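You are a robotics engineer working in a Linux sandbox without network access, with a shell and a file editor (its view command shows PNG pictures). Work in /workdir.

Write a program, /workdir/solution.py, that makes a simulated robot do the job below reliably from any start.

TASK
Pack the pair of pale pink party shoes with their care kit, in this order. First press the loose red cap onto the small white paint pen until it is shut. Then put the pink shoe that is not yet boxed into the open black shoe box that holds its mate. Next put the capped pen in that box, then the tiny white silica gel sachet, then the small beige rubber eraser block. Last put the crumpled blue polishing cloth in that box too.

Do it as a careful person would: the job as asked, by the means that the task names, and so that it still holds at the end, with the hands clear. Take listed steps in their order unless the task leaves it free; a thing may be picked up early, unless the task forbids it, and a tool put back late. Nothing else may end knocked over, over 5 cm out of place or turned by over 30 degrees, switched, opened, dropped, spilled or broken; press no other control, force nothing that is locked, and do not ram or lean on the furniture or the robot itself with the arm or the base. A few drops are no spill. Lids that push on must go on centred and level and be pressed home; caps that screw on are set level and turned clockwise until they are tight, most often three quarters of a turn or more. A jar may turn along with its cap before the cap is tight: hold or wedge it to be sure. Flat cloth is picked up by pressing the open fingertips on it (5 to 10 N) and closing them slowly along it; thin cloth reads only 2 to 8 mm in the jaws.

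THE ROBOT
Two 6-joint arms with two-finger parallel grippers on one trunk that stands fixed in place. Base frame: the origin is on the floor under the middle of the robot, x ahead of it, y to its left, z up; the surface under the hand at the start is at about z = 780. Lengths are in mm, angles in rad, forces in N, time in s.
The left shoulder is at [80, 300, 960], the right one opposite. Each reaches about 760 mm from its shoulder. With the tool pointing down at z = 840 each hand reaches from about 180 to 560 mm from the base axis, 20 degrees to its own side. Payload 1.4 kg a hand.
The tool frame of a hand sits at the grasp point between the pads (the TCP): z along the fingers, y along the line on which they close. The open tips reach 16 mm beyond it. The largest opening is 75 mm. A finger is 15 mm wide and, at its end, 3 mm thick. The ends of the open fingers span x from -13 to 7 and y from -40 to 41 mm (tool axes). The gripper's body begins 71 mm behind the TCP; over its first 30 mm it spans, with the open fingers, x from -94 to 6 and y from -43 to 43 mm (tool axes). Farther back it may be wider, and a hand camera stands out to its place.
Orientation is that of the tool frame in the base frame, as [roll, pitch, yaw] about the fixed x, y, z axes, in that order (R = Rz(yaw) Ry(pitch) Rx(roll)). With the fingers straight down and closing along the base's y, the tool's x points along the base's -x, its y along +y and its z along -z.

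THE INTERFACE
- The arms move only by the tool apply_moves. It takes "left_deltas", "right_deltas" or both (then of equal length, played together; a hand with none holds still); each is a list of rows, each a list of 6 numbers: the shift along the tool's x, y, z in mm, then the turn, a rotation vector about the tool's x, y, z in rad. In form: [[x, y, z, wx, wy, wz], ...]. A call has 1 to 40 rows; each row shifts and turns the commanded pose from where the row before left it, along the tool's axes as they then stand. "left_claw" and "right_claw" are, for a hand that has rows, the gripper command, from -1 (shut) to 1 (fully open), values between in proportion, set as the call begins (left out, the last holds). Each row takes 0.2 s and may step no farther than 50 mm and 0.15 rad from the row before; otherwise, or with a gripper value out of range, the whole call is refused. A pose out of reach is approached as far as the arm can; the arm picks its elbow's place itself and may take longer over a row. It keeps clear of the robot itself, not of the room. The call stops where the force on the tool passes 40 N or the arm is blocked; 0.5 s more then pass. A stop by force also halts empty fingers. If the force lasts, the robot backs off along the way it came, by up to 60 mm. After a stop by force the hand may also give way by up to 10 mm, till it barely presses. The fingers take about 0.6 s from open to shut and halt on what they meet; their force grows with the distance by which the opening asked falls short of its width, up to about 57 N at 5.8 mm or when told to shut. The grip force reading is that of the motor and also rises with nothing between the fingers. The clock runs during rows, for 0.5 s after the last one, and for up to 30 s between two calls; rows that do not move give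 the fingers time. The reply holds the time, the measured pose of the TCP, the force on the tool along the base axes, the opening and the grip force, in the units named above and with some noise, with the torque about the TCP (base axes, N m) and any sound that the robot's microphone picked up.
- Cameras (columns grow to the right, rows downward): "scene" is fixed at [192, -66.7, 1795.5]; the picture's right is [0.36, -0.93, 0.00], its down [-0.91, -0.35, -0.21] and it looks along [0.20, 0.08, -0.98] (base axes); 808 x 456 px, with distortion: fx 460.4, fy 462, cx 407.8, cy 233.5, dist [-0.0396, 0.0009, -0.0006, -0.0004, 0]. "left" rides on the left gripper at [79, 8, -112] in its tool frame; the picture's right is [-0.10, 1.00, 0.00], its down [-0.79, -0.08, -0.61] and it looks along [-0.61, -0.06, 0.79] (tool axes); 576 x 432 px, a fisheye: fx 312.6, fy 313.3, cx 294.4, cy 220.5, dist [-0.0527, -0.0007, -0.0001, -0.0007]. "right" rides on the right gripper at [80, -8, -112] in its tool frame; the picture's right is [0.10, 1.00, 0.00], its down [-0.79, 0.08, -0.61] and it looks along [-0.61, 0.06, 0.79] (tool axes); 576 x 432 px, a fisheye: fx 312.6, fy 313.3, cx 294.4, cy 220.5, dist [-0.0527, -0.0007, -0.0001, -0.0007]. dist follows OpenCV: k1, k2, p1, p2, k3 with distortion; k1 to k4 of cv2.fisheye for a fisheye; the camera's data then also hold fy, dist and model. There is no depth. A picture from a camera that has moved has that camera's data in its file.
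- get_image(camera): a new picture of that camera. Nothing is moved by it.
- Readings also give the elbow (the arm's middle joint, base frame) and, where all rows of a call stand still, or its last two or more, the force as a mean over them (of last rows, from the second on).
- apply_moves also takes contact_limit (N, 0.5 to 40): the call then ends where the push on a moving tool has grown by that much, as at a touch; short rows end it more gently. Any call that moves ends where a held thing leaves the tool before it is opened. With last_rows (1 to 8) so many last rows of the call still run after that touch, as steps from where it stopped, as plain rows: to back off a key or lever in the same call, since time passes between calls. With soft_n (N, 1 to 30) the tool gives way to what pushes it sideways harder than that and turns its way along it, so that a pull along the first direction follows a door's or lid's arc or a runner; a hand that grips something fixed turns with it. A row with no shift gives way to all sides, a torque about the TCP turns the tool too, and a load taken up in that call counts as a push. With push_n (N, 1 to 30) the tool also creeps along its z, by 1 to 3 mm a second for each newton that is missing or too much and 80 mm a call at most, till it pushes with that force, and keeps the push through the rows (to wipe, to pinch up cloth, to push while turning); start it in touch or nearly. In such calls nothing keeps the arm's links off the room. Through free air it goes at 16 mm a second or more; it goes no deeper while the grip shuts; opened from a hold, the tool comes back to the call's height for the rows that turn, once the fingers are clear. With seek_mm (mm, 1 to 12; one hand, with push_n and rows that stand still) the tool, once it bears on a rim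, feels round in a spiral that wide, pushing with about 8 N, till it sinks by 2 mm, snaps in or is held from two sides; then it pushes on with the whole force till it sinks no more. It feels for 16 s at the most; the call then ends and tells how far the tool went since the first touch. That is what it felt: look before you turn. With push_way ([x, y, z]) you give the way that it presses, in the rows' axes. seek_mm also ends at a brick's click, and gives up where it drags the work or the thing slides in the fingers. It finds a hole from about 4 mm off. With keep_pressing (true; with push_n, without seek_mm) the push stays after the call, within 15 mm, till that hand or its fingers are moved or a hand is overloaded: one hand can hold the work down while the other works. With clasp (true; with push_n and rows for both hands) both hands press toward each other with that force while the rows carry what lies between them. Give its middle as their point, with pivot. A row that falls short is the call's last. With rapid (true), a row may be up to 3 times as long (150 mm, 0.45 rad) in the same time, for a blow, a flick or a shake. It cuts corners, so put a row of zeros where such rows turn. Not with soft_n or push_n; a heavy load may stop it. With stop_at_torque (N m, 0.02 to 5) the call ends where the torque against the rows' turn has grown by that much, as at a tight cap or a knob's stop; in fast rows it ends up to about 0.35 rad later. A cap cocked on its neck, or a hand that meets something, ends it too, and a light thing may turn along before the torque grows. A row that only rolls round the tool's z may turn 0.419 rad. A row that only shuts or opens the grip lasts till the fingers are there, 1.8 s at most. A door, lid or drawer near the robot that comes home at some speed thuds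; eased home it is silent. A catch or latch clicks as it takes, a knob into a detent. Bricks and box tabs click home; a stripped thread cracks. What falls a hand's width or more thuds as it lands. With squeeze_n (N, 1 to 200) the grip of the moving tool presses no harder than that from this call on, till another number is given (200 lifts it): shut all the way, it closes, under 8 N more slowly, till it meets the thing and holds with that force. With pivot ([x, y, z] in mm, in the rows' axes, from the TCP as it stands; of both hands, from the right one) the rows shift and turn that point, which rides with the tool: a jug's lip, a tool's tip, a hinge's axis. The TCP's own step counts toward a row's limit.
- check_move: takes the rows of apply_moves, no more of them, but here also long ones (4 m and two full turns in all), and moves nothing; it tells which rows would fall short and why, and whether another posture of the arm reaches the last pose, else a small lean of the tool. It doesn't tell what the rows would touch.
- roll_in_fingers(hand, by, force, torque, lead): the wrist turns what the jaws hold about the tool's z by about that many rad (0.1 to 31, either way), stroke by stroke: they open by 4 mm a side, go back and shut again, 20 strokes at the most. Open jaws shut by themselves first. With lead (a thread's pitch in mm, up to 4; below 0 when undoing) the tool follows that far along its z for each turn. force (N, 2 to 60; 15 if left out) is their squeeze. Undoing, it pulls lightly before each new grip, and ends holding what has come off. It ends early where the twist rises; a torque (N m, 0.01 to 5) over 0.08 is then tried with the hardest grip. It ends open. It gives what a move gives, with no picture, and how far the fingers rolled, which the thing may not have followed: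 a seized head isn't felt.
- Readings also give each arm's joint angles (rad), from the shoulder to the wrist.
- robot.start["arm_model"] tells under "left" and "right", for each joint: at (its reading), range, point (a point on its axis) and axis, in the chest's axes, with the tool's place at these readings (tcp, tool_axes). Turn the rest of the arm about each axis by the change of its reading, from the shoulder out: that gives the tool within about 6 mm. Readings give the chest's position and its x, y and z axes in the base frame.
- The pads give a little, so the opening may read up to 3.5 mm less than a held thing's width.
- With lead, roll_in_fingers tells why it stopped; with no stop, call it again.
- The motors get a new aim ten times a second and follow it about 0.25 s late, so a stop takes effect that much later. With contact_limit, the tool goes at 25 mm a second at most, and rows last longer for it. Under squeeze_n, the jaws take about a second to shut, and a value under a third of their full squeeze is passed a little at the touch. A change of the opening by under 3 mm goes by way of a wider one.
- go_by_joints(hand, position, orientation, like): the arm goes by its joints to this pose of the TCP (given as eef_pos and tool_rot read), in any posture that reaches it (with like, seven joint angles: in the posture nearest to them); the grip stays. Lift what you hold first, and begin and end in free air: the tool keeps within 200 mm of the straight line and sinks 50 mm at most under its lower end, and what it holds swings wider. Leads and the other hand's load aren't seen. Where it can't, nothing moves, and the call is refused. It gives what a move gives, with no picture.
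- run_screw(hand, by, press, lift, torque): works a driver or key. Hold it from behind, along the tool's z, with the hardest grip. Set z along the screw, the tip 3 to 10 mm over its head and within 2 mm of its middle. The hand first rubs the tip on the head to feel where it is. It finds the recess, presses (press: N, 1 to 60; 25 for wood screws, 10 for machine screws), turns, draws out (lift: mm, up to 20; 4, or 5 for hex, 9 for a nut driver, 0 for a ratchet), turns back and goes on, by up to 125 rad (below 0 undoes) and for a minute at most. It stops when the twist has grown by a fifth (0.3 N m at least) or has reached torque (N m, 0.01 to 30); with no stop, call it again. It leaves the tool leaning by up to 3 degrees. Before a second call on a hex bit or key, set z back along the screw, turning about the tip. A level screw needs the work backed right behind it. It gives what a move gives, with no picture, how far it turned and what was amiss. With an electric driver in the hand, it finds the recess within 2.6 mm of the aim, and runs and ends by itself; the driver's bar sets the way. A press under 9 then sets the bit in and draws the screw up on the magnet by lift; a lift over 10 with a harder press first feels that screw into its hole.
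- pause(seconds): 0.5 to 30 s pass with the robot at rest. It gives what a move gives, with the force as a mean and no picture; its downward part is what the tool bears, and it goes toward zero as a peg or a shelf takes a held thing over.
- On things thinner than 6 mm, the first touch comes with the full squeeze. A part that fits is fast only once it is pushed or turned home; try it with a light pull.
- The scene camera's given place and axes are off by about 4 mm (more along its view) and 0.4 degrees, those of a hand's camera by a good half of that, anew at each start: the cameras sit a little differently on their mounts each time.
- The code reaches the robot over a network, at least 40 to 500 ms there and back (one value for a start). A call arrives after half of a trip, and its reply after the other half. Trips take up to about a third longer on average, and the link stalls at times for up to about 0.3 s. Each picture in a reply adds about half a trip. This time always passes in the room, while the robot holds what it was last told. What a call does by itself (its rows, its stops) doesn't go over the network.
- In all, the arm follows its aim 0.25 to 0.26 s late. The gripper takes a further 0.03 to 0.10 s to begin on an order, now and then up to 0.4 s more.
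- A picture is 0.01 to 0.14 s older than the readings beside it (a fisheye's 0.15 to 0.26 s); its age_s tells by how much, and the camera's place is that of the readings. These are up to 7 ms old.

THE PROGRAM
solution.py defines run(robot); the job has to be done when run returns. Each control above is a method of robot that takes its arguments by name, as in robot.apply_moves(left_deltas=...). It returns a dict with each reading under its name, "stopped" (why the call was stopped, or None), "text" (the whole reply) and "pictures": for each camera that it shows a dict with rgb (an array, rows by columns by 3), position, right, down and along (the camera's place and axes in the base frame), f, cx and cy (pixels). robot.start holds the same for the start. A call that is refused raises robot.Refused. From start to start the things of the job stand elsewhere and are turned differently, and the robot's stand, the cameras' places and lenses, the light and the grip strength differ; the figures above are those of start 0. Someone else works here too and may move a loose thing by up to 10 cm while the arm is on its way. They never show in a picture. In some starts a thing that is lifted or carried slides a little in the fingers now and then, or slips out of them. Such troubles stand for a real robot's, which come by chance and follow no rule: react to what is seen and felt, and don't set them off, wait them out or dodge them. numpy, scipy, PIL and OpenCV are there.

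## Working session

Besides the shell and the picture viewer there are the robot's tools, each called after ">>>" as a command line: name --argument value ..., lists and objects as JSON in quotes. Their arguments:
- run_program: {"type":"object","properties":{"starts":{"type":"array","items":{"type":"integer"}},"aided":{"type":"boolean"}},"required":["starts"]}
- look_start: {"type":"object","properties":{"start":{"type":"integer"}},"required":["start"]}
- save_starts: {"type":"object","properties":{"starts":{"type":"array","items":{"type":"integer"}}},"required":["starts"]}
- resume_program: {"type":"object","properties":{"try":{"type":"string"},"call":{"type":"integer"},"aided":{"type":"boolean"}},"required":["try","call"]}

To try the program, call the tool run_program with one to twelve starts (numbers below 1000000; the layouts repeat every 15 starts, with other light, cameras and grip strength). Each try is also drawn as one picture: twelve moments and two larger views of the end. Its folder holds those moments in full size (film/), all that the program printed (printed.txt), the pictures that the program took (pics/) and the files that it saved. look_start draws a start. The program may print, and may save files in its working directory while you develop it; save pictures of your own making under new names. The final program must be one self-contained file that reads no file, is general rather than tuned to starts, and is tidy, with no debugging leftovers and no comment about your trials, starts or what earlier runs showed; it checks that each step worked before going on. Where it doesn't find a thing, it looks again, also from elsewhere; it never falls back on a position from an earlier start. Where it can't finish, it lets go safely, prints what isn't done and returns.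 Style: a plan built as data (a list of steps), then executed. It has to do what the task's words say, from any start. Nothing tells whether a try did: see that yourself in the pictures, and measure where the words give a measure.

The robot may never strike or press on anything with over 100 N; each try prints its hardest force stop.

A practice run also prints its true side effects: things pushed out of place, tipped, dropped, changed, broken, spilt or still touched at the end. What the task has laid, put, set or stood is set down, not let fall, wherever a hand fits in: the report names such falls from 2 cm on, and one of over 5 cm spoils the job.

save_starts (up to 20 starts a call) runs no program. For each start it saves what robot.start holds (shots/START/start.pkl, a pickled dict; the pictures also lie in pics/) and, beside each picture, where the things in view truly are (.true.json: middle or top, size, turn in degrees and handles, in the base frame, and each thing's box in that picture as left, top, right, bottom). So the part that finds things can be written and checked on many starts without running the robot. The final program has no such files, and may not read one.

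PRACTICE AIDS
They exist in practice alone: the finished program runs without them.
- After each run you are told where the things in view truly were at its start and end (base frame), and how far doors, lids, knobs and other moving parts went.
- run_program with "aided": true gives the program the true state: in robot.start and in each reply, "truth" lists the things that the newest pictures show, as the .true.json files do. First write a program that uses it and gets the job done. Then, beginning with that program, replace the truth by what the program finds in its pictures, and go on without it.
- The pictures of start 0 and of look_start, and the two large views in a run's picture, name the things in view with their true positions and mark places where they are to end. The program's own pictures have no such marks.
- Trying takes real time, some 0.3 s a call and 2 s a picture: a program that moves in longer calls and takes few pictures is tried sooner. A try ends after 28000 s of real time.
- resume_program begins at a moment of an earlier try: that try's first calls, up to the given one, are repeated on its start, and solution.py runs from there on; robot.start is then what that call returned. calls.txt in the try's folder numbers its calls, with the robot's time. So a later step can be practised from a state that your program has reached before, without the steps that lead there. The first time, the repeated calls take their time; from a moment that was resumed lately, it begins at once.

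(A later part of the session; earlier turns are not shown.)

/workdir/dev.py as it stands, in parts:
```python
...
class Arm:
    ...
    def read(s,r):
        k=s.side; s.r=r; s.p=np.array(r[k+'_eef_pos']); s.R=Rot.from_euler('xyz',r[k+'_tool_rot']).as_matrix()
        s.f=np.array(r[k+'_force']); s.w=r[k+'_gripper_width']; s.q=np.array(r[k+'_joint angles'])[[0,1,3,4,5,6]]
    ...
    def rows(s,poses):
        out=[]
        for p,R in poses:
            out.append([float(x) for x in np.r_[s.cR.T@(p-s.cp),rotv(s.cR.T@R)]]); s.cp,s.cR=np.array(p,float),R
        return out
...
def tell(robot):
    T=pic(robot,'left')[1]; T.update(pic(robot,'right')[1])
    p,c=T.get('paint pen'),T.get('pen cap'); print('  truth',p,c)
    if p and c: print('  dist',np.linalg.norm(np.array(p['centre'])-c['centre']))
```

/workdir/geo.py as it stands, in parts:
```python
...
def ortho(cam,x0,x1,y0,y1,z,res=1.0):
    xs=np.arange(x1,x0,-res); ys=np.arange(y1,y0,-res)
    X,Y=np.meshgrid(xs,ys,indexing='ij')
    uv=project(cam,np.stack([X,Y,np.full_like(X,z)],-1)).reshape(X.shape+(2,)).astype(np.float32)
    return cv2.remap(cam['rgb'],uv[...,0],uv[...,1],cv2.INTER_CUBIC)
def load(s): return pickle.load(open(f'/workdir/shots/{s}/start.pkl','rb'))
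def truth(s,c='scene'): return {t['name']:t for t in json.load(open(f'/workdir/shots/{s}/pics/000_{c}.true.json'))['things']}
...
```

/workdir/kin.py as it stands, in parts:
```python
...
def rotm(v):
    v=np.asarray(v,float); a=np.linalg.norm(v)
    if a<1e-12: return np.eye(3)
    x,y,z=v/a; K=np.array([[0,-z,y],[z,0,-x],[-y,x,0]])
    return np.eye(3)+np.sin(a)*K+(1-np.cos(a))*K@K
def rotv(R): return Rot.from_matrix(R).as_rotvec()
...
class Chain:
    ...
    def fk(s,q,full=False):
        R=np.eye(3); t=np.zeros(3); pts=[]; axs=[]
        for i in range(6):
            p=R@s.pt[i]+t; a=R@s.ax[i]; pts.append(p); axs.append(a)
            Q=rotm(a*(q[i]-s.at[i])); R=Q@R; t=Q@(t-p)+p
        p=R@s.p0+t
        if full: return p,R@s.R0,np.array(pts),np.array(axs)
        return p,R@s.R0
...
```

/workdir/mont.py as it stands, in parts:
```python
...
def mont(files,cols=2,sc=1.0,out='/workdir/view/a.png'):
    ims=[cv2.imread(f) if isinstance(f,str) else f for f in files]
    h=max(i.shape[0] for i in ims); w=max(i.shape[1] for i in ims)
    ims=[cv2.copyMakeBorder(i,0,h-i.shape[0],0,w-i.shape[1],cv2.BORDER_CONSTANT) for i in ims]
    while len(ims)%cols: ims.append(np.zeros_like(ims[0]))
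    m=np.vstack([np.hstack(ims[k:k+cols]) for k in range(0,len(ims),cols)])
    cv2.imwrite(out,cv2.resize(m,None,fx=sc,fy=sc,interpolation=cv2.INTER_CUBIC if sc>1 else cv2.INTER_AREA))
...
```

```bash
cd /workdir; cat vis.py; cat solution.py; ls runs; cat runs/009_start1/printed.txt | head -80
```

```text
import numpy as np, cv2
from kin import unit, rotm
TABLE=780.
def ramp(x,lo,hi): return np.clip((x-lo)/(hi-lo),0,1)
class View:
    def __init__(s,pic):
        s.pos=np.array(pic['position'],float); s.axes=np.array([pic['right'],pic['down'],pic['along']],float)
        s.f=np.array([pic['f'],pic['fy']]); s.c=np.array([pic['cx'],pic['cy']]); s.k=np.array(pic['dist'],float); s.fish=pic['model']=='fisheye'
        s.rgb=cv2.GaussianBlur(np.asarray(pic['rgb'],np.float32),(0,0),.6)
        g=np.log(s.rgb+6); t=np.dstack([g[...,0]-g[...,1],g[...,1]-g[...,2],g.mean(2)])
        m=(t[...,2]>4.3)&(t[...,0]>.12)&(t[...,0]<.42)&(t[...,1]>.04)&(t[...,1]<.42)
        s.ref=np.median(t[m],0); s.tone=(t-s.ref).astype(np.float32)
    def pixels(s,P):
        q=(np.asarray(P,float)-s.pos)@s.axes.T; k=s.k
        if s.fish:
            r=np.hypot(q[...,0],q[...,1]); th=np.arctan2(r,q[...,2]); t2=th*th
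            xy=q[...,:2]*(th*(1+t2*(k[0]+t2*(k[1]+t2*(k[2]+t2*k[3]))))/np.maximum(r,1e-9))[...,None]
        else:
            x,y=q[...,0]/q[...,2],q[...,1]/q[...,2]; r2=x*x+y*y; g=1+r2*(k[0]+r2*(k[1]+r2*k[4]))
            xy=np.stack([x*g+2*k[2]*x*y+k[3]*(r2+2*x*x),y*g+k[2]*(r2+2*y*y)+2*k[3]*x*y],-1)
        return xy*s.f+s.c
    def rays(s,uv):
        xy=((np.asarray(uv,float)-s.c)/s.f).reshape(-1,1,2)
        xy=(cv2.fisheye.undistortPoints(xy,np.eye(3),s.k) if s.fish else cv2.undistortPoints(xy,np.eye(3),s.k)).reshape(-1,2)
        d=np.c_[xy,np.ones(len(xy))]@s.axes
        return d/np.linalg.norm(d,axis=1)[:,None]
    def at_height(s,uv,z):
        d=s.rays(uv); return s.pos+d*((z-s.pos[2])/d[:,2])[:,None]
    def sample(s,img,uv,border=0):
        uv=np.asarray(uv,np.float32); shape=uv.shape[:-1]
        m=uv.reshape(-1,shape[-1],2)
        out=cv2.remap(img,m[...,0],m[...,1],cv2.INTER_LINEAR,borderMode=cv2.BORDER_CONSTANT,borderValue=(border,)*4)
        return out.reshape(shape+img.shape[2:])
    def plan(s,img,centre,half,z,res):
        g=np.arange(-half,half+.1,res); X,Y=np.meshgrid(centre[0]+g,centre[1]+g,indexing='ij')
        P=np.stack([X,Y,np.full_like(X,z)],-1)
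        return s.sample(img,s.pixels(P)),P
    def white(s): a,b,v=cv2.split(s.tone); return ramp(-a,.06,.17)*ramp(-b,-.02,.05)*ramp(v,-.25,.05)
    def red(s): return ramp(s.tone[...,0],.25,.6)*ramp(s.rgb[...,0]-s.rgb[...,1],12,25)
def match(view,maps,parts,centre,half,z,res,angles):
    """parts: (map index, weight, u0,u1,v half width)"""
    plans=[view.plan(m,centre,half,z,res) for m in maps]; P=plans[0][1]
    n=int(max(np.hypot(max(abs(p[2]),abs(p[3])),p[4]) for p in parts)/res)+2; g=np.arange(-n,n+1)*res; X,Y=np.meshgrid(g,g,indexing='ij')
    best=(-9,)
    for an in angles:
        U,V=X*np.cos(an)+Y*np.sin(an),-X*np.sin(an)+Y*np.cos(an); K=np.zeros((len(maps),)+X.shape,np.float32)
        for i,w,u0,u1,h in parts:
            k=ramp(U-u0,-res/2,res/2)*ramp(u1-U,-res/2,res/2)*ramp(h-abs(V),-res/2,res/2); K[i]+=w*k/k.sum()
        S=sum(cv2.filter2D(pl[0],-1,k,borderType=cv2.BORDER_CONSTANT) for pl,k in zip(plans,K))
        j=np.unravel_index(S.argmax(),S.shape)
        if S[j]>best[0]: best=(float(S[j]),P[j],an)
    return best
PEN=[(0,1.4,-45.5,24.5,6),(0,.18,24.5,38.5,4),(0,-1.6,-53,52,13),(1,.08,39,45,1.5)]
def find_pen(view,centre,half):
    maps=[view.white(),view.red()]
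    sc,p,an=match(view,maps,PEN,centre,half+55,786,2,np.radians(np.arange(0,360,6)))
    sc,p,an=match(view,maps,PEN,p,62,786,.6,an+np.radians(np.arange(-4,4.1,.7)))
    return sc,p,an
def outline(view,p0,p1,r,n=12):
    a=unit(p1-p0); w=view.pos-p0; e1=w-(w@a)*a; D=np.linalg.norm(e1); e1/=D; e2=np.cross(a,e1); f=np.arccos(min(1,r/D))
    ring=lambda p,ph: p+r*(np.cos(ph)[:,None]*e1+np.sin(ph)[:,None]*e2)
    t=np.linspace(0,1,n); line=p0+t[:,None]*(p1-p0)
    far1=(view.pos-p1)@a>0; far0=(view.pos-p0)@a<0
    return np.vstack([ring(line,np.full(n,f)),ring(p1,np.linspace(f,2*np.pi-f if far1 else -f,n)),ring(line[::-1],np.full(n,-f)),ring(p0,np.linspace(-f,f-2*np.pi if far0 else f,n))])
def draw(view,P,box,ss=4):
    x0,y0,x1,y1=box; m=np.zeros(((y1-y0)*ss,(x1-x0)*ss),np.uint8)
    cv2.fillPoly(m,[np.round((((view.pixels(P)-[x0,y0])+.5)*ss-.5)*16).astype(np.int32)],255,cv2.LINE_8,4)
    return cv2.resize(m,(x1-x0,y1-y0),interpolation=cv2.INTER_AREA)/255.
def find_cap(view,centre,half,free=False):
    from scipy.optimize import minimize
    red=view.red(); n,lab,st,cen=cv2.connectedComponentsWithStats((red>.5).astype(np.uint8))
    c=[(st[i,4],i) for i in range(1,n) if np.linalg.norm(view.at_height(cen[i],796)[0,:2]-centre[:2])<half]
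    i=max(c)[1]; p=view.at_height(cen[i],796)[0]; x,y,w,h=st[i,:4]
    box=(max(x-10,0),max(y-10,0),min(x+w+10,red.shape[1]),min(y+h+10,red.shape[0])); tgt=red[box[1]:box[3],box[0]:box[2]]
    ray=unit(p-view.pos)
    pos=lambda x:p+[x[0],x[1],0]+(ray*x[2]*5 if free else 0)
    cost=lambda x:((draw(view,outline(view,pos(x)-[0,0,16],pos(x)+[0,0,16],7),box)-tgt)**2).sum()/tgt.sum()
    k=3 if free else 2
    r=minimize(cost,np.zeros(k),method='Nelder-Mead',options=dict(initial_simplex=np.vstack([np.zeros(k),np.eye(k)*1.5]),xatol=.03,fatol=1e-4))
    return 1-r.fun,pos(r.x)
def strip(view,img,p,a,s0,s1,half,res=.25):
    n=unit(np.cross(a,p-view.pos)); S=np.arange(s0,s1+.01,res); T=np.arange(-half,half+.01,res)
    P=p+S[:,None,None]*a+T[None,:,None]*n
    return view.sample(img,view.pixels(P)),S,T,n
def box_mean(img,rows,cols): return cv2.blur(img,(cols|1,rows|1),borderType=cv2.BORDER_REPLICATE)
def find_nib(view,p,a,reach=16):
    red=ramp(view.tone[...,0],.15,.55)*ramp(view.rgb[...,0]-view.rgb[...,1],10,25)
    m,S,T,n=strip(view,red,p,a,-reach-8,reach+8,reach+4)
    core=box_mean(m,24,8); sc=core-(box_mean(m,30,32)*31*33-core*25*9)/(31*33-25*9)*1.5
    i,j=np.unravel_index(sc.argmax(),sc.shape)
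    w=m[max(i-18,0):i+19,max(j-10,0):j+11]; w=np.where(w>.25*w.max(),w,0)
    s=(w.sum(1)@S[max(i-18,0):i+19])/w.sum(); t=(w.sum(0)@T[max(j-10,0):j+11])/w.sum()
    return float(sc.max()),p+s*a+t*n
def band(G,S,T,parts,offsets,slopes):
    """best (score, offset, slope); parts: (s0,s1,side offset,weight)"""
    best=np.zeros((len(slopes),len(offsets))); res=T[1]-T[0]
    for k,sl in enumerate(slopes):
        for s0,s1,r,w in parts:
            rows=np.nonzero((S>=s0)&(S<=s1))[0][::2]
            X=((offsets[None]+sl*S[rows,None]+r-T[0])/res).astype(np.float32); Y=np.repeat(rows[:,None],len(offsets),1).astype(np.float32)
            best[k]+=w*cv2.remap(G,X,Y,cv2.INTER_LINEAR).sum(0)*res*2
    k,j=np.unravel_index(best.argmax(),best.shape)
    return best[k,j],offsets[j],slopes[k]
def find_mouth(view,p,a,reach=16,length=22):
    red=ramp(view.tone[...,0],.05,.75)*ramp(view.rgb[...,0]-view.rgb[...,1],5,20)
    m,S,T,n=strip(view,red,p,a,-reach-6,reach+length,reach+8)
    B=box_mean(m,20,44); sc=B[20:]-B[:-20]; i,j=np.unravel_index(sc.argmax(),sc.shape)
    s=S[i+10]; q=p+s*a+T[j]*n
    m,S,T,n=strip(view,red,q,a,-6,length+1,16)
    G=cv2.Sobel(m,cv2.CV_32F,1,0,ksize=3)/2
    sc2,t,sl=band(G,S,T,[(2,length,-6.9,1),(2,length,6.9,-1)],np.arange(-4,4,.1),np.arange(-.22,.22,.005))
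    return float(sc.max()),sc2,q+t*n,unit(a+sl*n)
def pen_line(view,nib,a,reach=.2,length=70,slack=1.):
    m,S,T,n=strip(view,np.log(view.rgb+10),nib,a,-length-1,0,24)
    G=np.minimum(np.linalg.norm(cv2.Sobel(m,cv2.CV_32F,1,0,ksize=3)/2,axis=2),.5)
    sc,t,sl=band(G,S,T,[(-length,-20,-6.2,1),(-length,-20,6.2,1),(-14,-5,-3.5,1),(-14,-5,3.5,1)],np.arange(-slack,slack+.01,.1),np.arange(-reach,reach,.004))
    return sc,nib+t*n,unit(a+sl*n)
import sys; sys.path.insert(0,'/workdir')
from dev import *; from vis import *
def run(robot):
    L=Arm(robot,'left'); R=Arm(robot,'right')
    a=Rz(245)@Ry(-36)@[1,0,0]
    R0=R.R; p0=R.p
    R.move(p0+25*L.R[:,2]+5*a,rotm(L.R[:,1]*np.radians(-35))@R0); pic(robot,'left'); R.move(p0,R0); R.jitter(J6)
    ax=np.array([np.sin(np.radians(25)),0,np.cos(np.radians(25))])
    st=dict(nib=np.array([45,0,10.]),cap_axis=ax,mouth=np.array([-3,0,0])+ax*25,shift=np.zeros(3))
    for g in(14,10,6,3,3):
        off,w,aL=gauge(robot,L,R,st)
        m=R.p+R.R@st['mouth']; Rn=rotm(-w)@R.R
        R.move(m-off+g*aL-Rn@st['mouth'],Rn); R.jitter(np.array(J6)*.8); R.say()
    off,w,aL=gauge(robot,L,R,st)
    for i in range(5):
        r=R.move(R.cp-8*aL,step=2); R.say('in'); L.read(r); L.say('   '); print([l for l in r['text'].split('\n') if not l.startswith(('left','right','chest'))]); tell(robot)
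002_start1
003_start1
006_start1
007_start1
008_start1
009_start1
scores [ 0.82 22.53  0.83 16.03  0.86 21.14  0.55 42.21] gap 13.7 dL -1.64 dR -1.79 angL 2.2 angR 0.3
 right t 77.8 p [396.1 139.9 967.6] err [-0.84  0.06 -2.57] rot [-0.07  0.16  0.07] dq [ 1.  4.  4. -5. -2.  1.] f [-0.5  1.3 -0.2] w 12.8 57.2
scores [ 0.82 22.31  0.82 15.48  0.87 21.98  0.48 41.52] gap 13.3 dL -1.37 dR -0.23 angL 0.7 angR -3.3
 right t 81.5 p [395.7 144.2 966.5] err [-2.02  0.79 -0.64] rot [0.12 0.   0.34] dq [ 4.  0.  5. -6. -3.  1.] f [-2.1 -2.8 -0.1] w 12.8 56.9
scores [ 0.82 22.54  0.88 16.07  0.84 22.21  0.5  41.03] gap 9.0 dL -1.92 dR -2.74 angL -1.0 angR 4.2
 right t 85.1 p [397.4 147.8 964.8] err [-1.51  2.06 -0.59] rot [0.31 0.08 0.06] dq [ 4.  4. -0. -5.  2.  5.] f [-0.8 -0.4  1.4] w 12.8 57.2
scores [ 0.81 22.44  0.82 16.75  0.76 21.88  0.52 39.9 ] gap 6.0 dL -2.13 dR 1.07 angL -0.3 angR -0.1
 right t 88.8 p [398.4 148.3 960.9] err [-2.5  -0.47 -2.01] rot [-0.14  0.19  0.17] dq [ 2. -2.  8. -3. -2.  2.] f [-0.7 -1.4  0.1] w 12.8 56.7
scores [ 0.82 22.49  0.76 15.19  0.77 22.54  0.19 42.23] gap 2.9 dL -4.03 dR -1.33 angL 1.4 angR -0.7
 right t 92.5 p [400.5 150.2 964.5] err [-0.64  1.26  1.28] rot [ 0.36 -0.31  0.28] dq [  1.  -1.   3. -12.  -4.  -2.] f [ 0.3 -0.3  1.6] w 12.8 57.0
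scores [ 0.83 22.49  0.76 16.33  0.75 22.89  0.53 40.22] gap 3.2 dL 1.00 dR 1.19 angL -0.7 angR -0.5
in right t 94.6 p [401.6 153.1 958.9] err [-2.22 -1.7   0.42] rot [ 0.09 -0.12  0.4 ] dq [ -0. -10.  14.  -7.  -5.  -2.] f [-3.  -4.   0.8] w 12.8 57.2
    left t 94.6 p [422.4 209.5 928.8] err [-0.1  0.1  0.5] rot [ 0.08 -0.09 -0.02] dq [-0. -3. -0.  1.  2. -1.] f [ 1.4  1.1 -1. ] w 11.2 56.9
['t: 94.6']
  truth {'name': 'paint pen', 'centre': [420.0, 201.0, 926.0], 'size': [12.0, 12.0, 91.0], 'yaw': -67.0, 'tilt': 54, 'foot_top_z': [892.0, 959.0]} {'name': 'pen cap', 'centre': [398.0, 158.0, 960.0], 'size': [16.0, 14.0, 32.0], 'yaw': -149.0, 'tilt': 56, 'foot_top_z': [942.0, 977.0]}
  dist 59.06775770248944
in right t 96.5 p [404.2 157.6 955.3] err [-2.29 -3.07  1.56] rot [ 0.01 -0.06  0.45] dq [ -1. -15.  17.  -3.  -8.  -3.] f [-4.  -5.5  0.6] w 12.8 56.6
    left t 96.5 p [422.8 210.1 928.1] err [ 0.3  0.7 -0.2] rot [ 0.36 -0.17  0.06] dq [-0. -3. -0. -1.  7. -1.] f [ 2.5  0.2 -1.2] w 11.2 57.1
['t: 96.5']
  truth {'name': 'paint pen', 'centre': [421.0, 202.0, 925.0], 'size': [12.0, 12.0, 91.0], 'yaw': -66.0, 'tilt': 54, 'foot_top_z': [891.0, 959.0]} {'name': 'pen cap', 'centre': [401.0, 162.0, 956.0], 'size': [16.0, 14.0, 32.0], 'yaw': -149.0, 'tilt': 56, 'foot_top_z': [939.0, 973.0]}
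  dist 54.415071441651165
in right t 98.5 p [407.5 162.8 952.4] err [-1.67 -3.73  3.4 ] rot [ 0.09 -0.12  0.28] dq [ -4. -21.  18.  -2.  -8.  -4.] f [-3.5 -4.8  2. ] w 12.8 57.1
    left t 98.5 p [425.4 213.9 925.6] err [ 2.9  4.5 -2.7] rot [ 1.44 -0.71  0.49] dq [ -5.  -3.  -0. -13.  25.  -1.] f [ 1.7  1.5 -1.7] w 11.2 56.9
['t: 98.5']
  truth {'name': 'paint pen', 'centre': [424.0, 207.0, 922.0], 'size': [12.0, 12.0, 91.0], 'yaw': -65.0, 'tilt': 55, 'foot_top_z': [889.0, 955.0]} {'name': 'pen cap', 'centre': [405.0, 167.0, 953.0], 'size': [16.0, 14.0, 32.0], 'yaw': -149.0, 'tilt': 56, 'foot_top_z': [936.0, 970.0]}
  dist 54.055527006958314
in right t 100.5 p [410.5 170.9 947.3] err [-1.34 -1.49  3.04] rot [ 0.2 -0.2  0.5] dq [ -3. -11.  11.  -6. -11.  -5.] f [-2.2 -3.4  0.6] w 12.8 57.1
    left t 100.5 p [425.1 213.7 925.7] err [ 2.6  4.3 -2.6] rot [ 1.36 -0.62  0.57] dq [ -5.  -3.  -0. -11.  23.  -1.] f [ 0.9  1.1 -1.6] w 11.2 56.4
['t: 100.5']
  truth {'name': 'paint pen', 'centre': [423.0, 207.0, 922.0], 'size': [12.0, 12.0, 91.0], 'yaw': -65.0, 'tilt': 55, 'foot_top_z': [889.0, 956.0]} {'name': 'pen cap', 'centre': [408.0, 175.0, 948.0], 'size': [16.0, 14.0, 32.0], 'yaw': -149.0, 'tilt': 56, 'foot_top_z': [930.0, 965.0]}
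  dist 43.87482193696061
in right t 102.4 p [413.5 175.2 944.8] err [-1.02 -3.05  5.28] rot [ 0.29 -0.41  0.46] dq [ -5. -20.  17.  -5.  -9.  -6.] f [-4.8 -7.   1.8] w 12.8 56.9
    left t 102.4 p [427.3 215.9 924.5] err [ 4.8  6.5 -3.8] rot [ 2.13 -1.12  0.79] dq [ -7.  -3.  -0. -21.  35.  -1.] f [ 2.2  1.9 -1.2] w 11.2 57.0
['t: 102.4']
  truth {'name': 'paint pen', 'centre': [426.0, 210.0, 921.0], 'size': [12.0, 12.0, 91.0], 'yaw': -64.0, 'tilt': 56, 'foot_top_z': [888.0, 954.0]} {'name': 'pen cap', 'centre': [411.0, 179.0, 945.0], 'size': [16.0, 14.0, 32.0], 'yaw': -149.0, 'tilt': 56, 'foot_top_z': [928.0, 962.0]}
  dist 41.97618372363071
```

```bash
cd /workdir; ls runs/009_start1/pics | head -80; ls runs/009_start1; cat runs/009_start1/calls.txt | tail -40; cat mont.py; cat runs/007_start1/solution.py
```

```text
059_scene.json
059_scene.png
061_left.json
061_left.png
065_left.json
065_left.png
066_right.json
066_right.png
069_left.json
069_left.png
070_right.json
070_right.png
074_left.json
074_left.png
075_right.json
075_right.png
078_left.json
078_left.png
079_right.json
079_right.png
083_left.json
083_left.png
084_right.json
084_right.png
087_left.json
087_left.png
088_right.json
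088_right.png
091_left.json
091_left.png
092_right.json
092_right.png
094_left.json
094_left.png
095_right.json
095_right.png
097_left.json
097_left.png
098_right.json
098_right.png
101_left.json
101_left.png
102_right.json
102_right.png
104_left.json
104_left.png
105_right.json
105_right.png
calls.txt
film
film.png
pics
printed.txt
solution.py
48 69.8 s get_image
49 71.8 s apply_moves
50 74.2 s apply_moves
51 74.2 s get_image
52 74.4 s get_image
53 75.5 s apply_moves
54 77.8 s apply_moves
55 77.9 s get_image
56 78.0 s get_image
57 79.1 s apply_moves
58 81.5 s apply_moves
59 81.5 s get_image
60 81.7 s get_image
61 82.8 s apply_moves
62 85.1 s apply_moves
63 85.2 s get_image
64 85.3 s get_image
65 86.4 s apply_moves
66 88.8 s apply_moves
67 88.8 s get_image
68 89.0 s get_image
69 90.1 s apply_moves
70 92.5 s apply_moves
71 92.5 s get_image
72 92.7 s get_image
73 94.6 s apply_moves
74 94.6 s get_image
75 94.7 s get_image
76 96.5 s apply_moves
77 96.6 s get_image
78 96.7 s get_image
79 98.5 s apply_moves
80 98.6 s get_image
81 98.7 s get_image
82 100.5 s apply_moves
83 100.5 s get_image
84 100.6 s get_image
85 102.4 s apply_moves
86 102.5 s get_image
87 102.6 s get_image
import cv2,numpy as np,sys
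def mont(files,cols=2,sc=1.0,out='/workdir/view/a.png'):
    ims=[cv2.imread(f) if isinstance(f,str) else f for f in files]
    h=max(i.shape[0] for i in ims); w=max(i.shape[1] for i in ims)
    ims=[cv2.copyMakeBorder(i,0,h-i.shape[0],0,w-i.shape[1],cv2.BORDER_CONSTANT) for i in ims]
    while len(ims)%cols: ims.append(np.zeros_like(ims[0]))
    m=np.vstack([np.hstack(ims[k:k+cols]) for k in range(0,len(ims),cols)])
    cv2.imwrite(out,cv2.resize(m,None,fx=sc,fy=sc,interpolation=cv2.INTER_CUBIC if sc>1 else cv2.INTER_AREA))
if __name__=='__main__': mont(sys.argv[3:],int(sys.argv[1]),float(sys.argv[2]))
import sys; sys.path.insert(0,'/workdir')
from dev import *; from vis import *
J=[.014,.016,.016,.02,.02,.02]
def run(robot):
    L=Arm(robot,'left'); R=Arm(robot,'right')
    v=View(robot.start['pictures']['scene']); sc,p,an=find_pen(v,np.array([400,180.]),120); _,cap=find_cap(v,p,80)
    L.move([400,290,930],DOWN)
    for h in(90,40):
        L.move(p+[0,0,10+h],Rz(np.degrees(an)+180)@DOWN,claw=-.1); L.jitter(J); L.say('pen')
        c,T=pic(robot,'left'); sc,p,an=find_pen(View(c),p,25); print(sc,p,np.degrees(an),T.get('paint pen'))
    L.move(p+[0,0,22],Rz(np.degrees(an)+180)@DOWN); L.jitter(J)
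    L.move(p+[0,0,-4],step=4); L.say('touch'); L.move([p[0],p[1],L.p[2]-1]); L.say('rest'); pic(robot,'left')
    L.grip(0,6); L.say('shut'); pic(robot,'left')
    L.move(L.cp+[0,0,60],step=10); L.say('up');c,T=pic(robot,'left'); print(T.get('paint pen'),T.get('pen cap'))
    L.move([430,290,930]);
    RC=Rz(40)@Ry(-25)@DOWN
    R.move([400,-300,960],DOWN); R.swing(cap+[-10,-20,170],RC,claw=-.1)
    for h in(90,35):
        R.move(cap+[0,0,12+h]); R.jitter(J); R.say('cap')
        c,T=pic(robot,'right'); sc,cap=find_cap(View(c),cap,30); print(sc,cap,find_cap(View(c),cap,30,True),T.get('pen cap'))
    R.move(cap+[0,0,12]+RC[:,0]*3,step=8); R.jitter(J); R.say('at'); pic(robot,'right')
    R.grip(0,8,squeeze_n=20); R.grip(0,3,squeeze_n=200); R.say('shut'); c,T=pic(robot,'right'); print(T.get('pen cap'))
    R.move(R.cp+[0,0,40]);R.move(R.cp+[-10,-20,110]); c,T=pic(robot,'right'); print(T.get('pen cap')); R.say('up')
    M=np.array([410,170,950.]); az,el,sl,sr,th=245,36,30,-65,25
    a=Rz(az)@Ry(-el)@[1,0,0]
    fr=lambda sp: rotm(a*np.radians(sp))@unit(np.cross(a,[0,0,1.]))
    y=fr(sl); RL=np.c_[a,y,np.cross(a,y)]; y=fr(sr); RR=np.c_[np.cross(y,-a),y,-a]@Ry(-th)
    R.swing(M+130*a,RR); L.swing(M-45*a-10*RL[:,2],RL); L.jitter(J); L.say('mate')
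    for d in(70,40):
        R.move(M+d*a); R.jitter(J); R.say('mate')
        pic(robot,'left'); c,T=pic(robot,'right'); print(T.get('paint pen'),T.get('pen cap'))
    pic(robot,'scene')
```

View /workdir/start0/pics/000_scene.png

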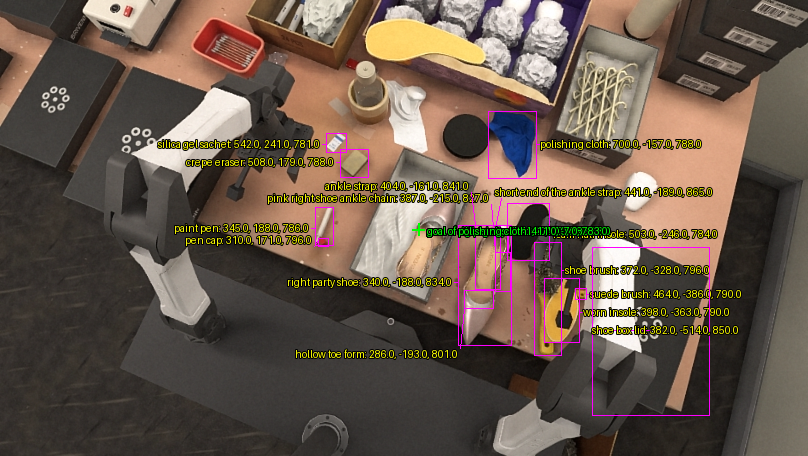

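```bash
cd /workdir; P=runs/009_start1/pics; python3 mont.py 3 1 $P/061_left.png $P/087_left.png $P/088_right.png $P/101_left.png $P/104_left.png $P/105_right.png
```

```text
(no output)
```

View /workdir/view/a.png

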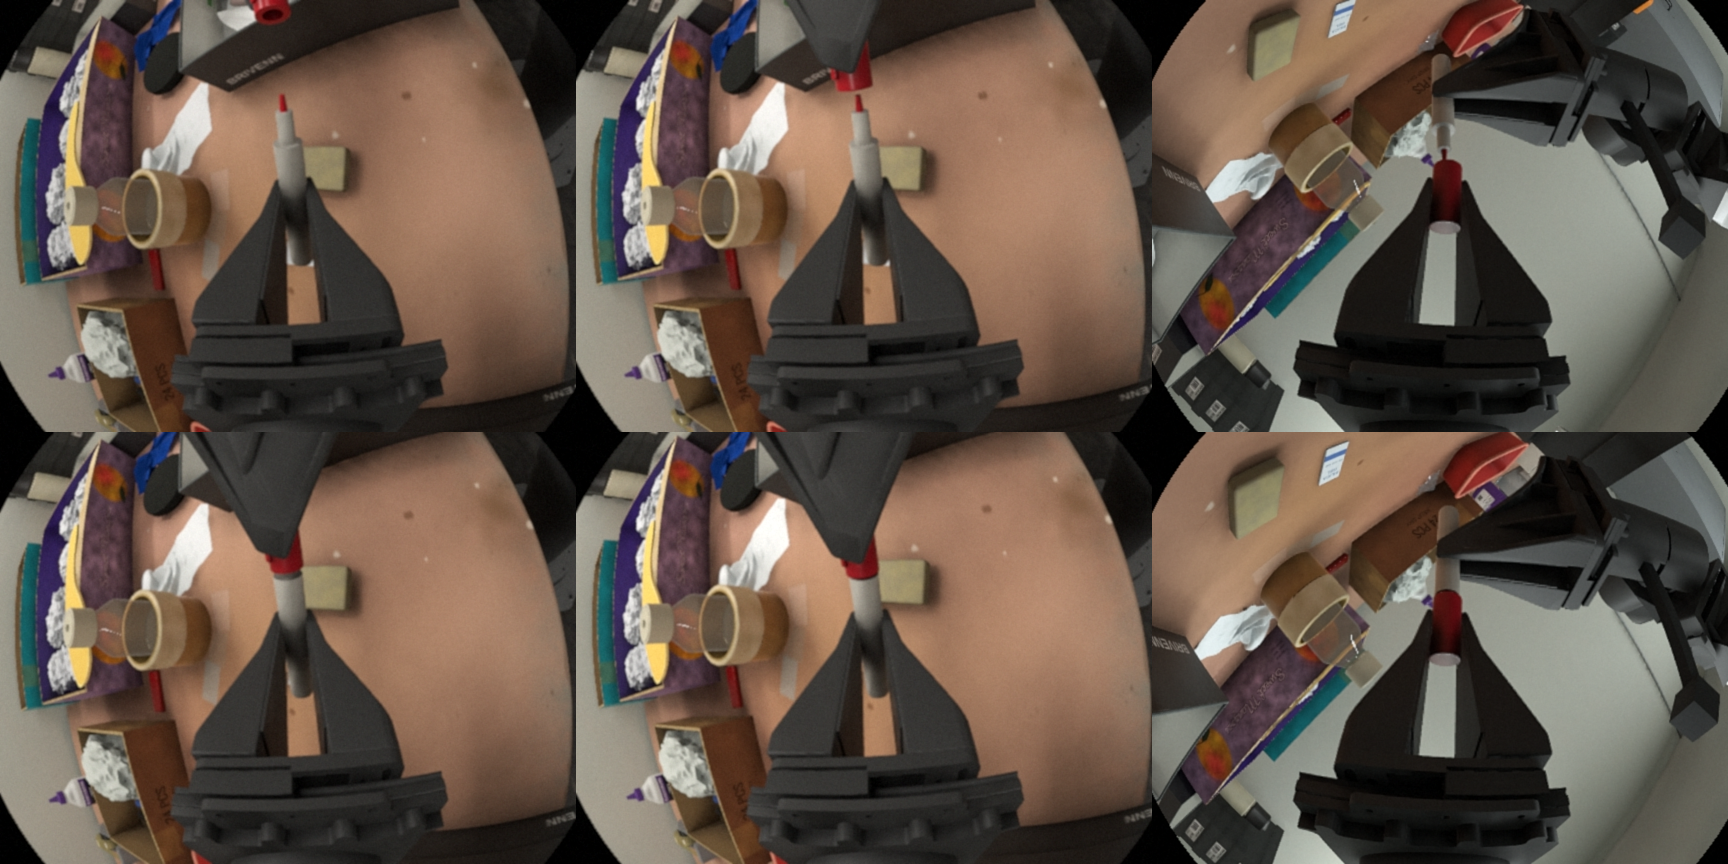

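```bash
cd /workdir; cat >> dev.py <<'EOF'
KP=np.array([80,80,80,10,10,10.])
def lean(A,q,F,at):
    p,R,pts,axs=A.chain.fk(q,True)
    return q+(np.cross(axs,at-pts)@F/1000)/KP
def both(robot,L,R,PL,PR,**kw):
    r=robot.apply_moves(left_deltas=L.rows(PL),right_deltas=R.rows(PR),**kw); L.read(r); R.read(r)
    if r['stopped']: print('  STOP',r['stopped'])
    return r
def extra(r): return [l for l in r['text'].split('\n') if not l.startswith(('left','right','chest','t:'))]
EOF
cat > solution.py <<'EOF'
import sys; sys.path.insert(0,'/workdir')
from dev import *; from vis import *
def run(robot):
    L=Arm(robot,'left'); R=Arm(robot,'right')
    L.cp=L.p-[4.8,6.5,-3.8]; L.cR=rotm(-np.radians([2.13,-1.12,.79]))@L.R
    R.cp=R.p-[-1.02,-3.05,5.28]; R.cR=rotm(-np.radians([.29,-.41,.46]))@R.R
    a=L.R[:,0]; at=L.p+L.R@[25,0,10]; ql,qr=L.q.copy(),R.q.copy(); pl,Rl,pr,Rr=L.p,L.R,R.p,R.R
    F0=3
    for F in(6,9,12,16,20,25,30,0):
        Fs=list(np.linspace(F0,F,5 if F else 14)[1:])+[F,F]; F0=F
        r=both(robot,L,R,[L.chain.fk(lean(L,ql,a*f,at)) for f in Fs],[R.chain.fk(lean(R,qr,-a*f,at)) for f in Fs])
        print(F,extra(r),'L',L.p-pl,np.degrees(rotv(L.R@Rl.T)),L.f@a,'R',R.p-pr,np.degrees(rotv(R.R@Rr.T)),R.f@a,'d',np.linalg.norm(L.p-R.p)); tell(robot)
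        if r['stopped']: break
    print(r.keys())
EOF
```

```text
(no output)
```

>>> resume_program --try "009_start1" --call 87 --aided true

```text
start 1: the program ran to its end; ended at 120 s after 24 calls; force stops 0; side effects: touch pen is still touched; touch pen/cap is still touched; picture: runs/010_start1/film.png
truly, at the start (base frame, mm): paint pen middle [345.0, 138.0, 786.0], turned -88.0 degrees; right party shoe middle [365.0, -221.0, 834.0], turned -103.0 degrees; open shoe box top [411.0, -57.0, 783.0], turned -92.0 degrees; silica gel sachet middle [495.0, 233.0, 781.0], turned -103.0 degrees; crepe eraser middle [462.0, 158.0, 788.0], turned -18.0 degrees; polishing cloth middle [700.0, -207.0, 788.0], its own corners [[702.0, -128.0, 803.0], [617.0, -239.0, 781.0], [664.0, -252.0, 791.0], [763.0, -201.0, 799.0]], 94% lying open; shoe brush middle [372.0, -378.0, 796.0], turned 20.0 degrees; hollow toe form middle [417.0, -233.0, 801.0], turned -103.0 degrees; ankle strap middle [295.0, -227.0, 841.0]; pink right shoe ankle chain middle [328.0, -181.0, 827.0], turned to 0.0 degrees (shut -70.0, open 70.0); foam half insole middle [503.0, -296.0, 784.0], its own corners [[454.0, -263.0, 784.0], [434.0, -300.0, 784.0], [555.0, -331.0, 784.0], [569.0, -293.0, 784.0]], 100% lying open; worn insole middle [398.0, -413.0, 790.0], its own corners [[316.0, -395.0, 793.0], [298.0, -439.0, 790.0], [489.0, -403.0, 791.0], [494.0, -385.0, 786.0]], 100% lying open; short end of the ankle strap middle [270.0, -186.0, 866.0]; suede brush middle [464.0, -436.0, 790.0], turned 16.0 degrees; pink left shoe ankle chain middle [355.0, -119.0, 831.0], turned to 0.0 degrees (shut -70.0, open 70.0); ankle strap middle [336.0, -109.0, 847.0]
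truly, at the end (base frame, mm): paint pen middle [426.0, 210.0, 922.0], turned -64.0 degrees; right party shoe middle [365.0, -221.0, 834.0], turned -103.0 degrees; open shoe box top [411.0, -57.0, 783.0], turned -92.0 degrees; silica gel sachet middle [495.0, 233.0, 781.0], turned -103.0 degrees; crepe eraser middle [462.0, 158.0, 788.0], turned -18.0 degrees; polishing cloth middle [700.0, -207.0, 788.0], its own corners [[702.0, -128.0, 803.0], [617.0, -239.0, 781.0], [664.0, -252.0, 791.0], [763.0, -201.0, 799.0]], 94% lying open; pen cap middle [411.0, 180.0, 945.0], turned -149.0 degrees; bottle cap middle [653.0, 147.0, 936.0], turned -90.0 degrees; screw-cap cleaner bottle middle [653.0, 147.0, 863.0], turned -90.0 degrees; masking tape middle [653.0, 149.0, 840.0], turned -90.0 degrees; packing tape middle [653.0, 150.0, 801.0], turned -90.0 degrees; shoe box middle [411.0, -57.0, 822.0], turned -92.0 degrees; short end of the ankle strap middle [306.0, -69.0, 870.0]; tissue paper middle [391.0, -53.0, 794.0], its own corners [[277.0, 28.0, 811.0], [274.0, -133.0, 784.0], [537.0, -140.0, 784.0], [448.0, 25.0, 843.0]], 94% lying open; lid of the front GOLD EU 36 box middle [339.0, 502.0, 938.0], turned -89.0 degrees; left party shoe middle [403.0, -95.0, 838.0], turned -97.0 degrees
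truly, parts that move: pink right shoe ankle chain turns from -70 (shut) to 70 (open) degrees: 0 at the start, 0 to 0 on the way, 0 at the end; pink left shoe ankle chain turns from -70 (shut) to 70 (open) degrees: 0 at the start, 0 to 0 on the way, 0 at the end
: [890.0, 955.0]} {'name': 'pen cap', 'centre': [411.0, 179.0, 945.0], 'size': [16.0, 14.0, 32.0], 'yaw': -149.0, 'tilt': 57, 'foot_top_z': [928.0, 963.0]}
  dist 40.66939881532551
20 [] L [-1.9 -3.7  4.5] [-1.01 -0.27 -0.75] -19.142691047217273 R [-2.   1.8 -0.7] [0.03 0.05 0.74] 20.685960290357237 d 41.19720864330495
  truth {'name': 'paint pen', 'centre': [426.0, 210.0, 923.0], 'size': [12.0, 12.0, 91.0], 'yaw': -64.0, 'tilt': 56, 'foot_top_z': [891.0, 956.0]} {'name': 'pen cap', 'centre': [411.0, 180.0, 946.0], 'size': [16.0, 14.0, 32.0], 'yaw': -149.0, 'tilt': 57, 'foot_top_z': [929.0, 963.0]}
  dist 40.66939881532551
25 [] L [-2.2 -4.8  4.7] [-1.33 -0.02 -0.64] -26.345146231159926 R [-2.7  1.9 -1.8] [-0.08  0.05  0.85] 23.516359526352428 d 39.83490931331462
  truth {'name': 'paint pen', 'centre': [426.0, 209.0, 923.0], 'size': [12.0, 12.0, 91.0], 'yaw': -64.0, 'tilt': 56, 'foot_top_z': [890.0, 955.0]} {'name': 'pen cap', 'centre': [412.0, 180.0, 946.0], 'size': [16.0, 14.0, 32.0], 'yaw': -149.0, 'tilt': 57, 'foot_top_z': [929.0, 963.0]}
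  dist 39.57271787481876
30 [] L [-2.3 -5.6  5. ] [-1.47 -0.31 -0.82] -29.183415524208534 R [-2.7  2.6 -2.5] [-0.11  0.01  0.85] 29.359768858402905 d 38.15992662466739
  truth {'name': 'paint pen', 'centre': [427.0, 210.0, 922.0], 'size': [12.0, 12.0, 91.0], 'yaw': -64.0, 'tilt': 56, 'foot_top_z': [890.0, 955.0]} {'name': 'pen cap', 'centre': [412.0, 180.0, 946.0], 'size': [16.0, 14.0, 32.0], 'yaw': -149.0, 'tilt': 57, 'foot_top_z': [929.0, 963.0]}
  dist 41.24318125460256
0 [] L [0.6 0.8 0.9] [ 0.1  -0.62  0.23] -2.681360773456985 R [1.4 0.4 0.1] [ 0.19 -0.14  0.11] 0.918564932092433 d 47.75615143622861
  truth {'name': 'paint pen', 'centre': [426.0, 210.0, 922.0], 'size': [12.0, 12.0, 91.0], 'yaw': -64.0, 'tilt': 56, 'foot_top_z': [890.0, 954.0]} {'name': 'pen cap', 'centre': [411.0, 180.0, 945.0], 'size': [16.0, 14.0, 32.0], 'yaw': -149.0, 'tilt': 57, 'foot_top_z': [928.0, 962.0]}
  dist 40.66939881532551
dict_keys(['stopped', 'text', 't', 'left_eef_pos', 'left_tool_rot', 'left_force', 'left_mean force', 'left_moment', 'left_gripper_width', 'left_gripper_force', 'left_joint angles', 'left_elbow', 'right_eef_pos', 'right_tool_rot', 'right_force', 'right_mean force', 'right_moment', 'right_gripper_width', 'right_gripper_force', 'right_joint angles', 'right_elbow', "left joints allow a turn about the tool's z of", "right joints allow a turn about the tool's z of", 'chest position', 'chest axes', 'truth', 'pictures'])
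```

```bash
cd /workdir; grep -v truth runs/010_start1/printed.txt; ls runs/010_start1/pics | tr '\n' ' '; python3 - <<'EOF'
import glob,cv2
from mont import mont
fs=sorted(glob.glob('/workdir/runs/010_start1/pics/*left.png'))
mont([cv2.imread(f)[70:280,230:350] for f in fs[-9:]],9,1.6)
EOF
```

```text
6 [] L [-0.7 -1.2  0.8] [-0.3   0.03 -0.05] -7.114859215317194 R [-1.   0.4 -0.5] [-0.01  0.15  0.39] 6.33768459269423 d 46.14704757619929
  dist 41.24318125460256
9 ['heard: snap'] L [-1.8 -2.3  1.5] [-0.56  0.15 -0.28] -7.685961319632746 R [-1.5  0.8 -1. ] [-0.16  0.26  0.43] 10.265058434133266 d 44.18257575108086
  dist 40.890096600521744
12 [] L [-1.6 -2.8  2.6] [-0.72  0.07 -0.3 ] -12.70388987641051 R [-1.4  1.  -0.7] [-0.08  0.05  0.45] 12.088542084288921 d 43.29133862564199
  dist 40.66939881532551
16 [] L [-2.  -3.3  2.8] [-0.91 -0.06 -0.34] -16.036715072609503 R [-1.8  1.2 -1.1] [-0.09  0.2   0.61] 15.161626490651663 d 42.45291509425472
  dist 40.66939881532551
20 [] L [-1.9 -3.7  4.5] [-1.01 -0.27 -0.75] -19.142691047217273 R [-2.   1.8 -0.7] [0.03 0.05 0.74] 20.685960290357237 d 41.19720864330495
  dist 40.66939881532551
25 [] L [-2.2 -4.8  4.7] [-1.33 -0.02 -0.64] -26.345146231159926 R [-2.7  1.9 -1.8] [-0.08  0.05  0.85] 23.516359526352428 d 39.83490931331462
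  dist 39.57271787481876
30 [] L [-2.3 -5.6  5. ] [-1.47 -0.31 -0.82] -29.183415524208534 R [-2.7  2.6 -2.5] [-0.11  0.01  0.85] 29.359768858402905 d 38.15992662466739
  dist 41.24318125460256
0 [] L [0.6 0.8 0.9] [ 0.1  -0.62  0.23] -2.681360773456985 R [1.4 0.4 0.1] [ 0.19 -0.14  0.11] 0.918564932092433 d 47.75615143622861
  dist 40.66939881532551
106_right.json 106_right.png 108_left.json 108_left.png 109_right.json 109_right.png 112_left.json 112_left.png 113_right.json 113_right.png 115_left.json 115_left.png 116_right.json 116_right.png 118_left.json 118_left.png 119_right.json 119_right.png 122_left.json 122_left.png 123_right.json 123_right.png 125_left.json 125_left.png 126_right.json 126_right.png 128_left.json 128_left.png 129_right.json 129_right.png 132_left.json 132_left.png 133_right.json 133_right.png 
```

View /workdir/view/a.png

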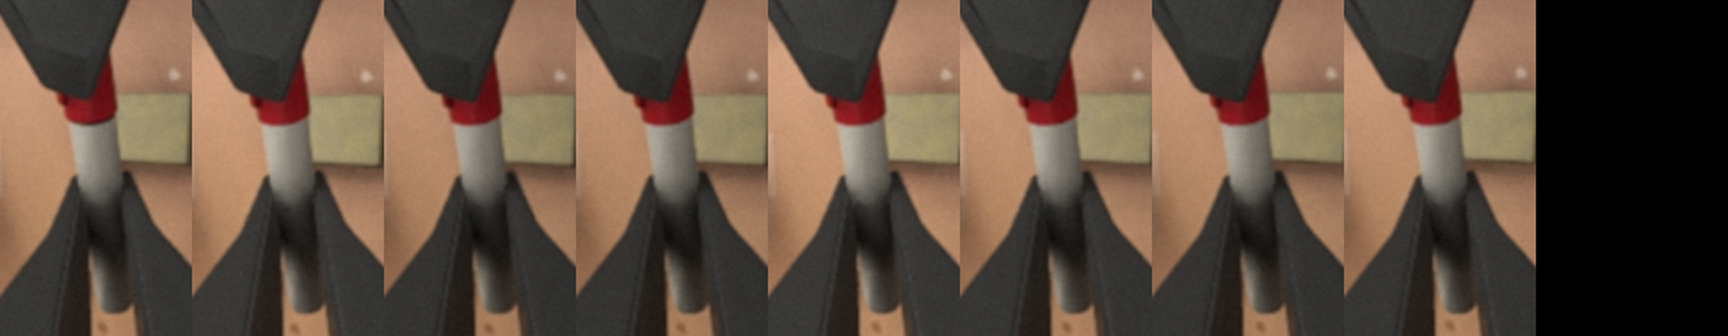

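```bash
cd /workdir; python3 - <<'EOF'
from geo import *
from mont import mont
ims=[]
for s in range(15):
    c=load(s)['pictures']['scene']; T=truth(s)
    im=ortho(c,190,660,-400,130,815,1.2)[...,::-1].copy()
    t=T['right party shoe']; print(s,t['centre'],t['yaw'],T['open shoe box']['top'],T.get('left party shoe',{}).get('centre'))
    cv2.putText(im,str(s),(5,20),0,.7,(0,255,0),2)
    ims.append(im)
mont(ims,5,.85)
print(json.dumps(truth(1),indent=0)[:200])
for k,v in truth(1).items():
    if 'shoe' in k or 'strap' in k or 'toe' in k or 'tissue' in k: print(v)
EOF
```

```text
0 [340.0, -188.0, 834.0] 95.0 [411.0, -7.0, 783.0] None
1 [365.0, -221.0, 834.0] -103.0 [411.0, -57.0, 783.0] None
2 [415.0, -221.0, 834.0] -103.0 [461.0, -57.0, 783.0] None
3 [340.0, -239.0, 834.0] 89.0 [411.0, -57.0, 783.0] None
4 [379.0, -220.0, 834.0] -98.0 [411.0, -57.0, 783.0] None
5 [350.0, -193.0, 834.0] 92.0 [411.0, -7.0, 783.0] None
6 [399.0, -249.0, 836.0] 88.0 [411.0, -57.0, 783.0] None
7 [369.0, -230.0, 834.0] 82.0 [411.0, -57.0, 783.0] None
8 [398.0, -223.0, 834.0] 99.0 [411.0, -57.0, 783.0] None
9 [344.0, -153.0, 834.0] 88.0 [411.0, -7.0, 783.0] None
10 [407.0, -213.0, 834.0] -84.0 [411.0, -57.0, 783.0] None
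11 [355.0, -232.0, 834.0] 89.0 [411.0, -57.0, 783.0] None
12 [365.0, -221.0, 834.0] -103.0 [411.0, -57.0, 783.0] None
13 [351.0, -222.0, 834.0] -92.0 [411.0, -57.0, 783.0] None
14 [365.0, -221.0, 834.0] -103.0 [411.0, -57.0, 783.0] None
{
"paint pen": {
"name": "paint pen",
"centre": [
345.0,
138.0,
786.0
],
"size": [
12.0,
12.0,
91.0
],
"yaw": -88.0,
"tilt": 90,
"foot_top_z": [
779.0,
793.0
],
"box": [
341,
222,
351,
260
]
},
"right
{'name': 'right party shoe', 'centre': [365.0, -221.0, 834.0], 'size': [76.0, 247.0, 108.0], 'yaw': -103.0, 'tilt': 0, 'foot_top_z': [780.0, 888.0], 'box': [470, 218, 519, 316]}
{'name': 'open shoe box', 'top': [411.0, -57.0, 783.0], 'size': [166.0, 279.0], 'yaw': -92.0}
{'name': 'shoe brush', 'centre': [372.0, -378.0, 796.0], 'size': [239.0, 42.0, 33.0], 'yaw': 20.0, 'tilt': 0, 'foot_top_z': [780.0, 813.0], 'box': [547, 256, 576, 329]}
{'name': 'hollow toe form', 'centre': [417.0, -233.0, 801.0], 'size': [67.0, 82.0, 32.0], 'yaw': -103.0, 'tilt': 1, 'foot_top_z': [785.0, 818.0], 'box': [486, 246, 513, 266]}
{'name': 'ankle strap', 'centre': [336.0, -109.0, 847.0], 'corners': [[403.0, -100.0, 801.0], [284.0, -85.0, 894.0], [286.0, -99.0, 887.0], [398.0, -104.0, 803.0]], 'top_z': 895.0, 'box': [434, 238, 454, 286]}
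{'name': 'pink right shoe ankle chain', 'centre': [328.0, -181.0, 827.0], 'moves': 'turns', 'axis': [0.8, -0.17, -0.57], 'pivot': [292.0, -173.0, 859.0], 'now': 0.0, 'shut_open': [-70.0, 70.0], 'box': [473, 259, 483, 291]}
{'name': 'short end of the ankle strap', 'centre': [270.0, -186.0, 866.0], 'corners': [[294.0, -191.0, 839.0], [254.0, -185.0, 892.0], [250.0, -189.0, 890.0], [294.0, -191.0, 839.0]], 'top_z': 892.0, 'box': [476, 291, 482, 312]}
{'name': 'pink left shoe ankle chain', 'centre': [355.0, -119.0, 831.0], 'moves': 'turns', 'axis': [0.81, -0.12, -0.57], 'pivot': [319.0, -114.0, 863.0], 'now': 0.0, 'shut_open': [-70.0, 70.0], 'box': [449, 243, 460, 273]}
```

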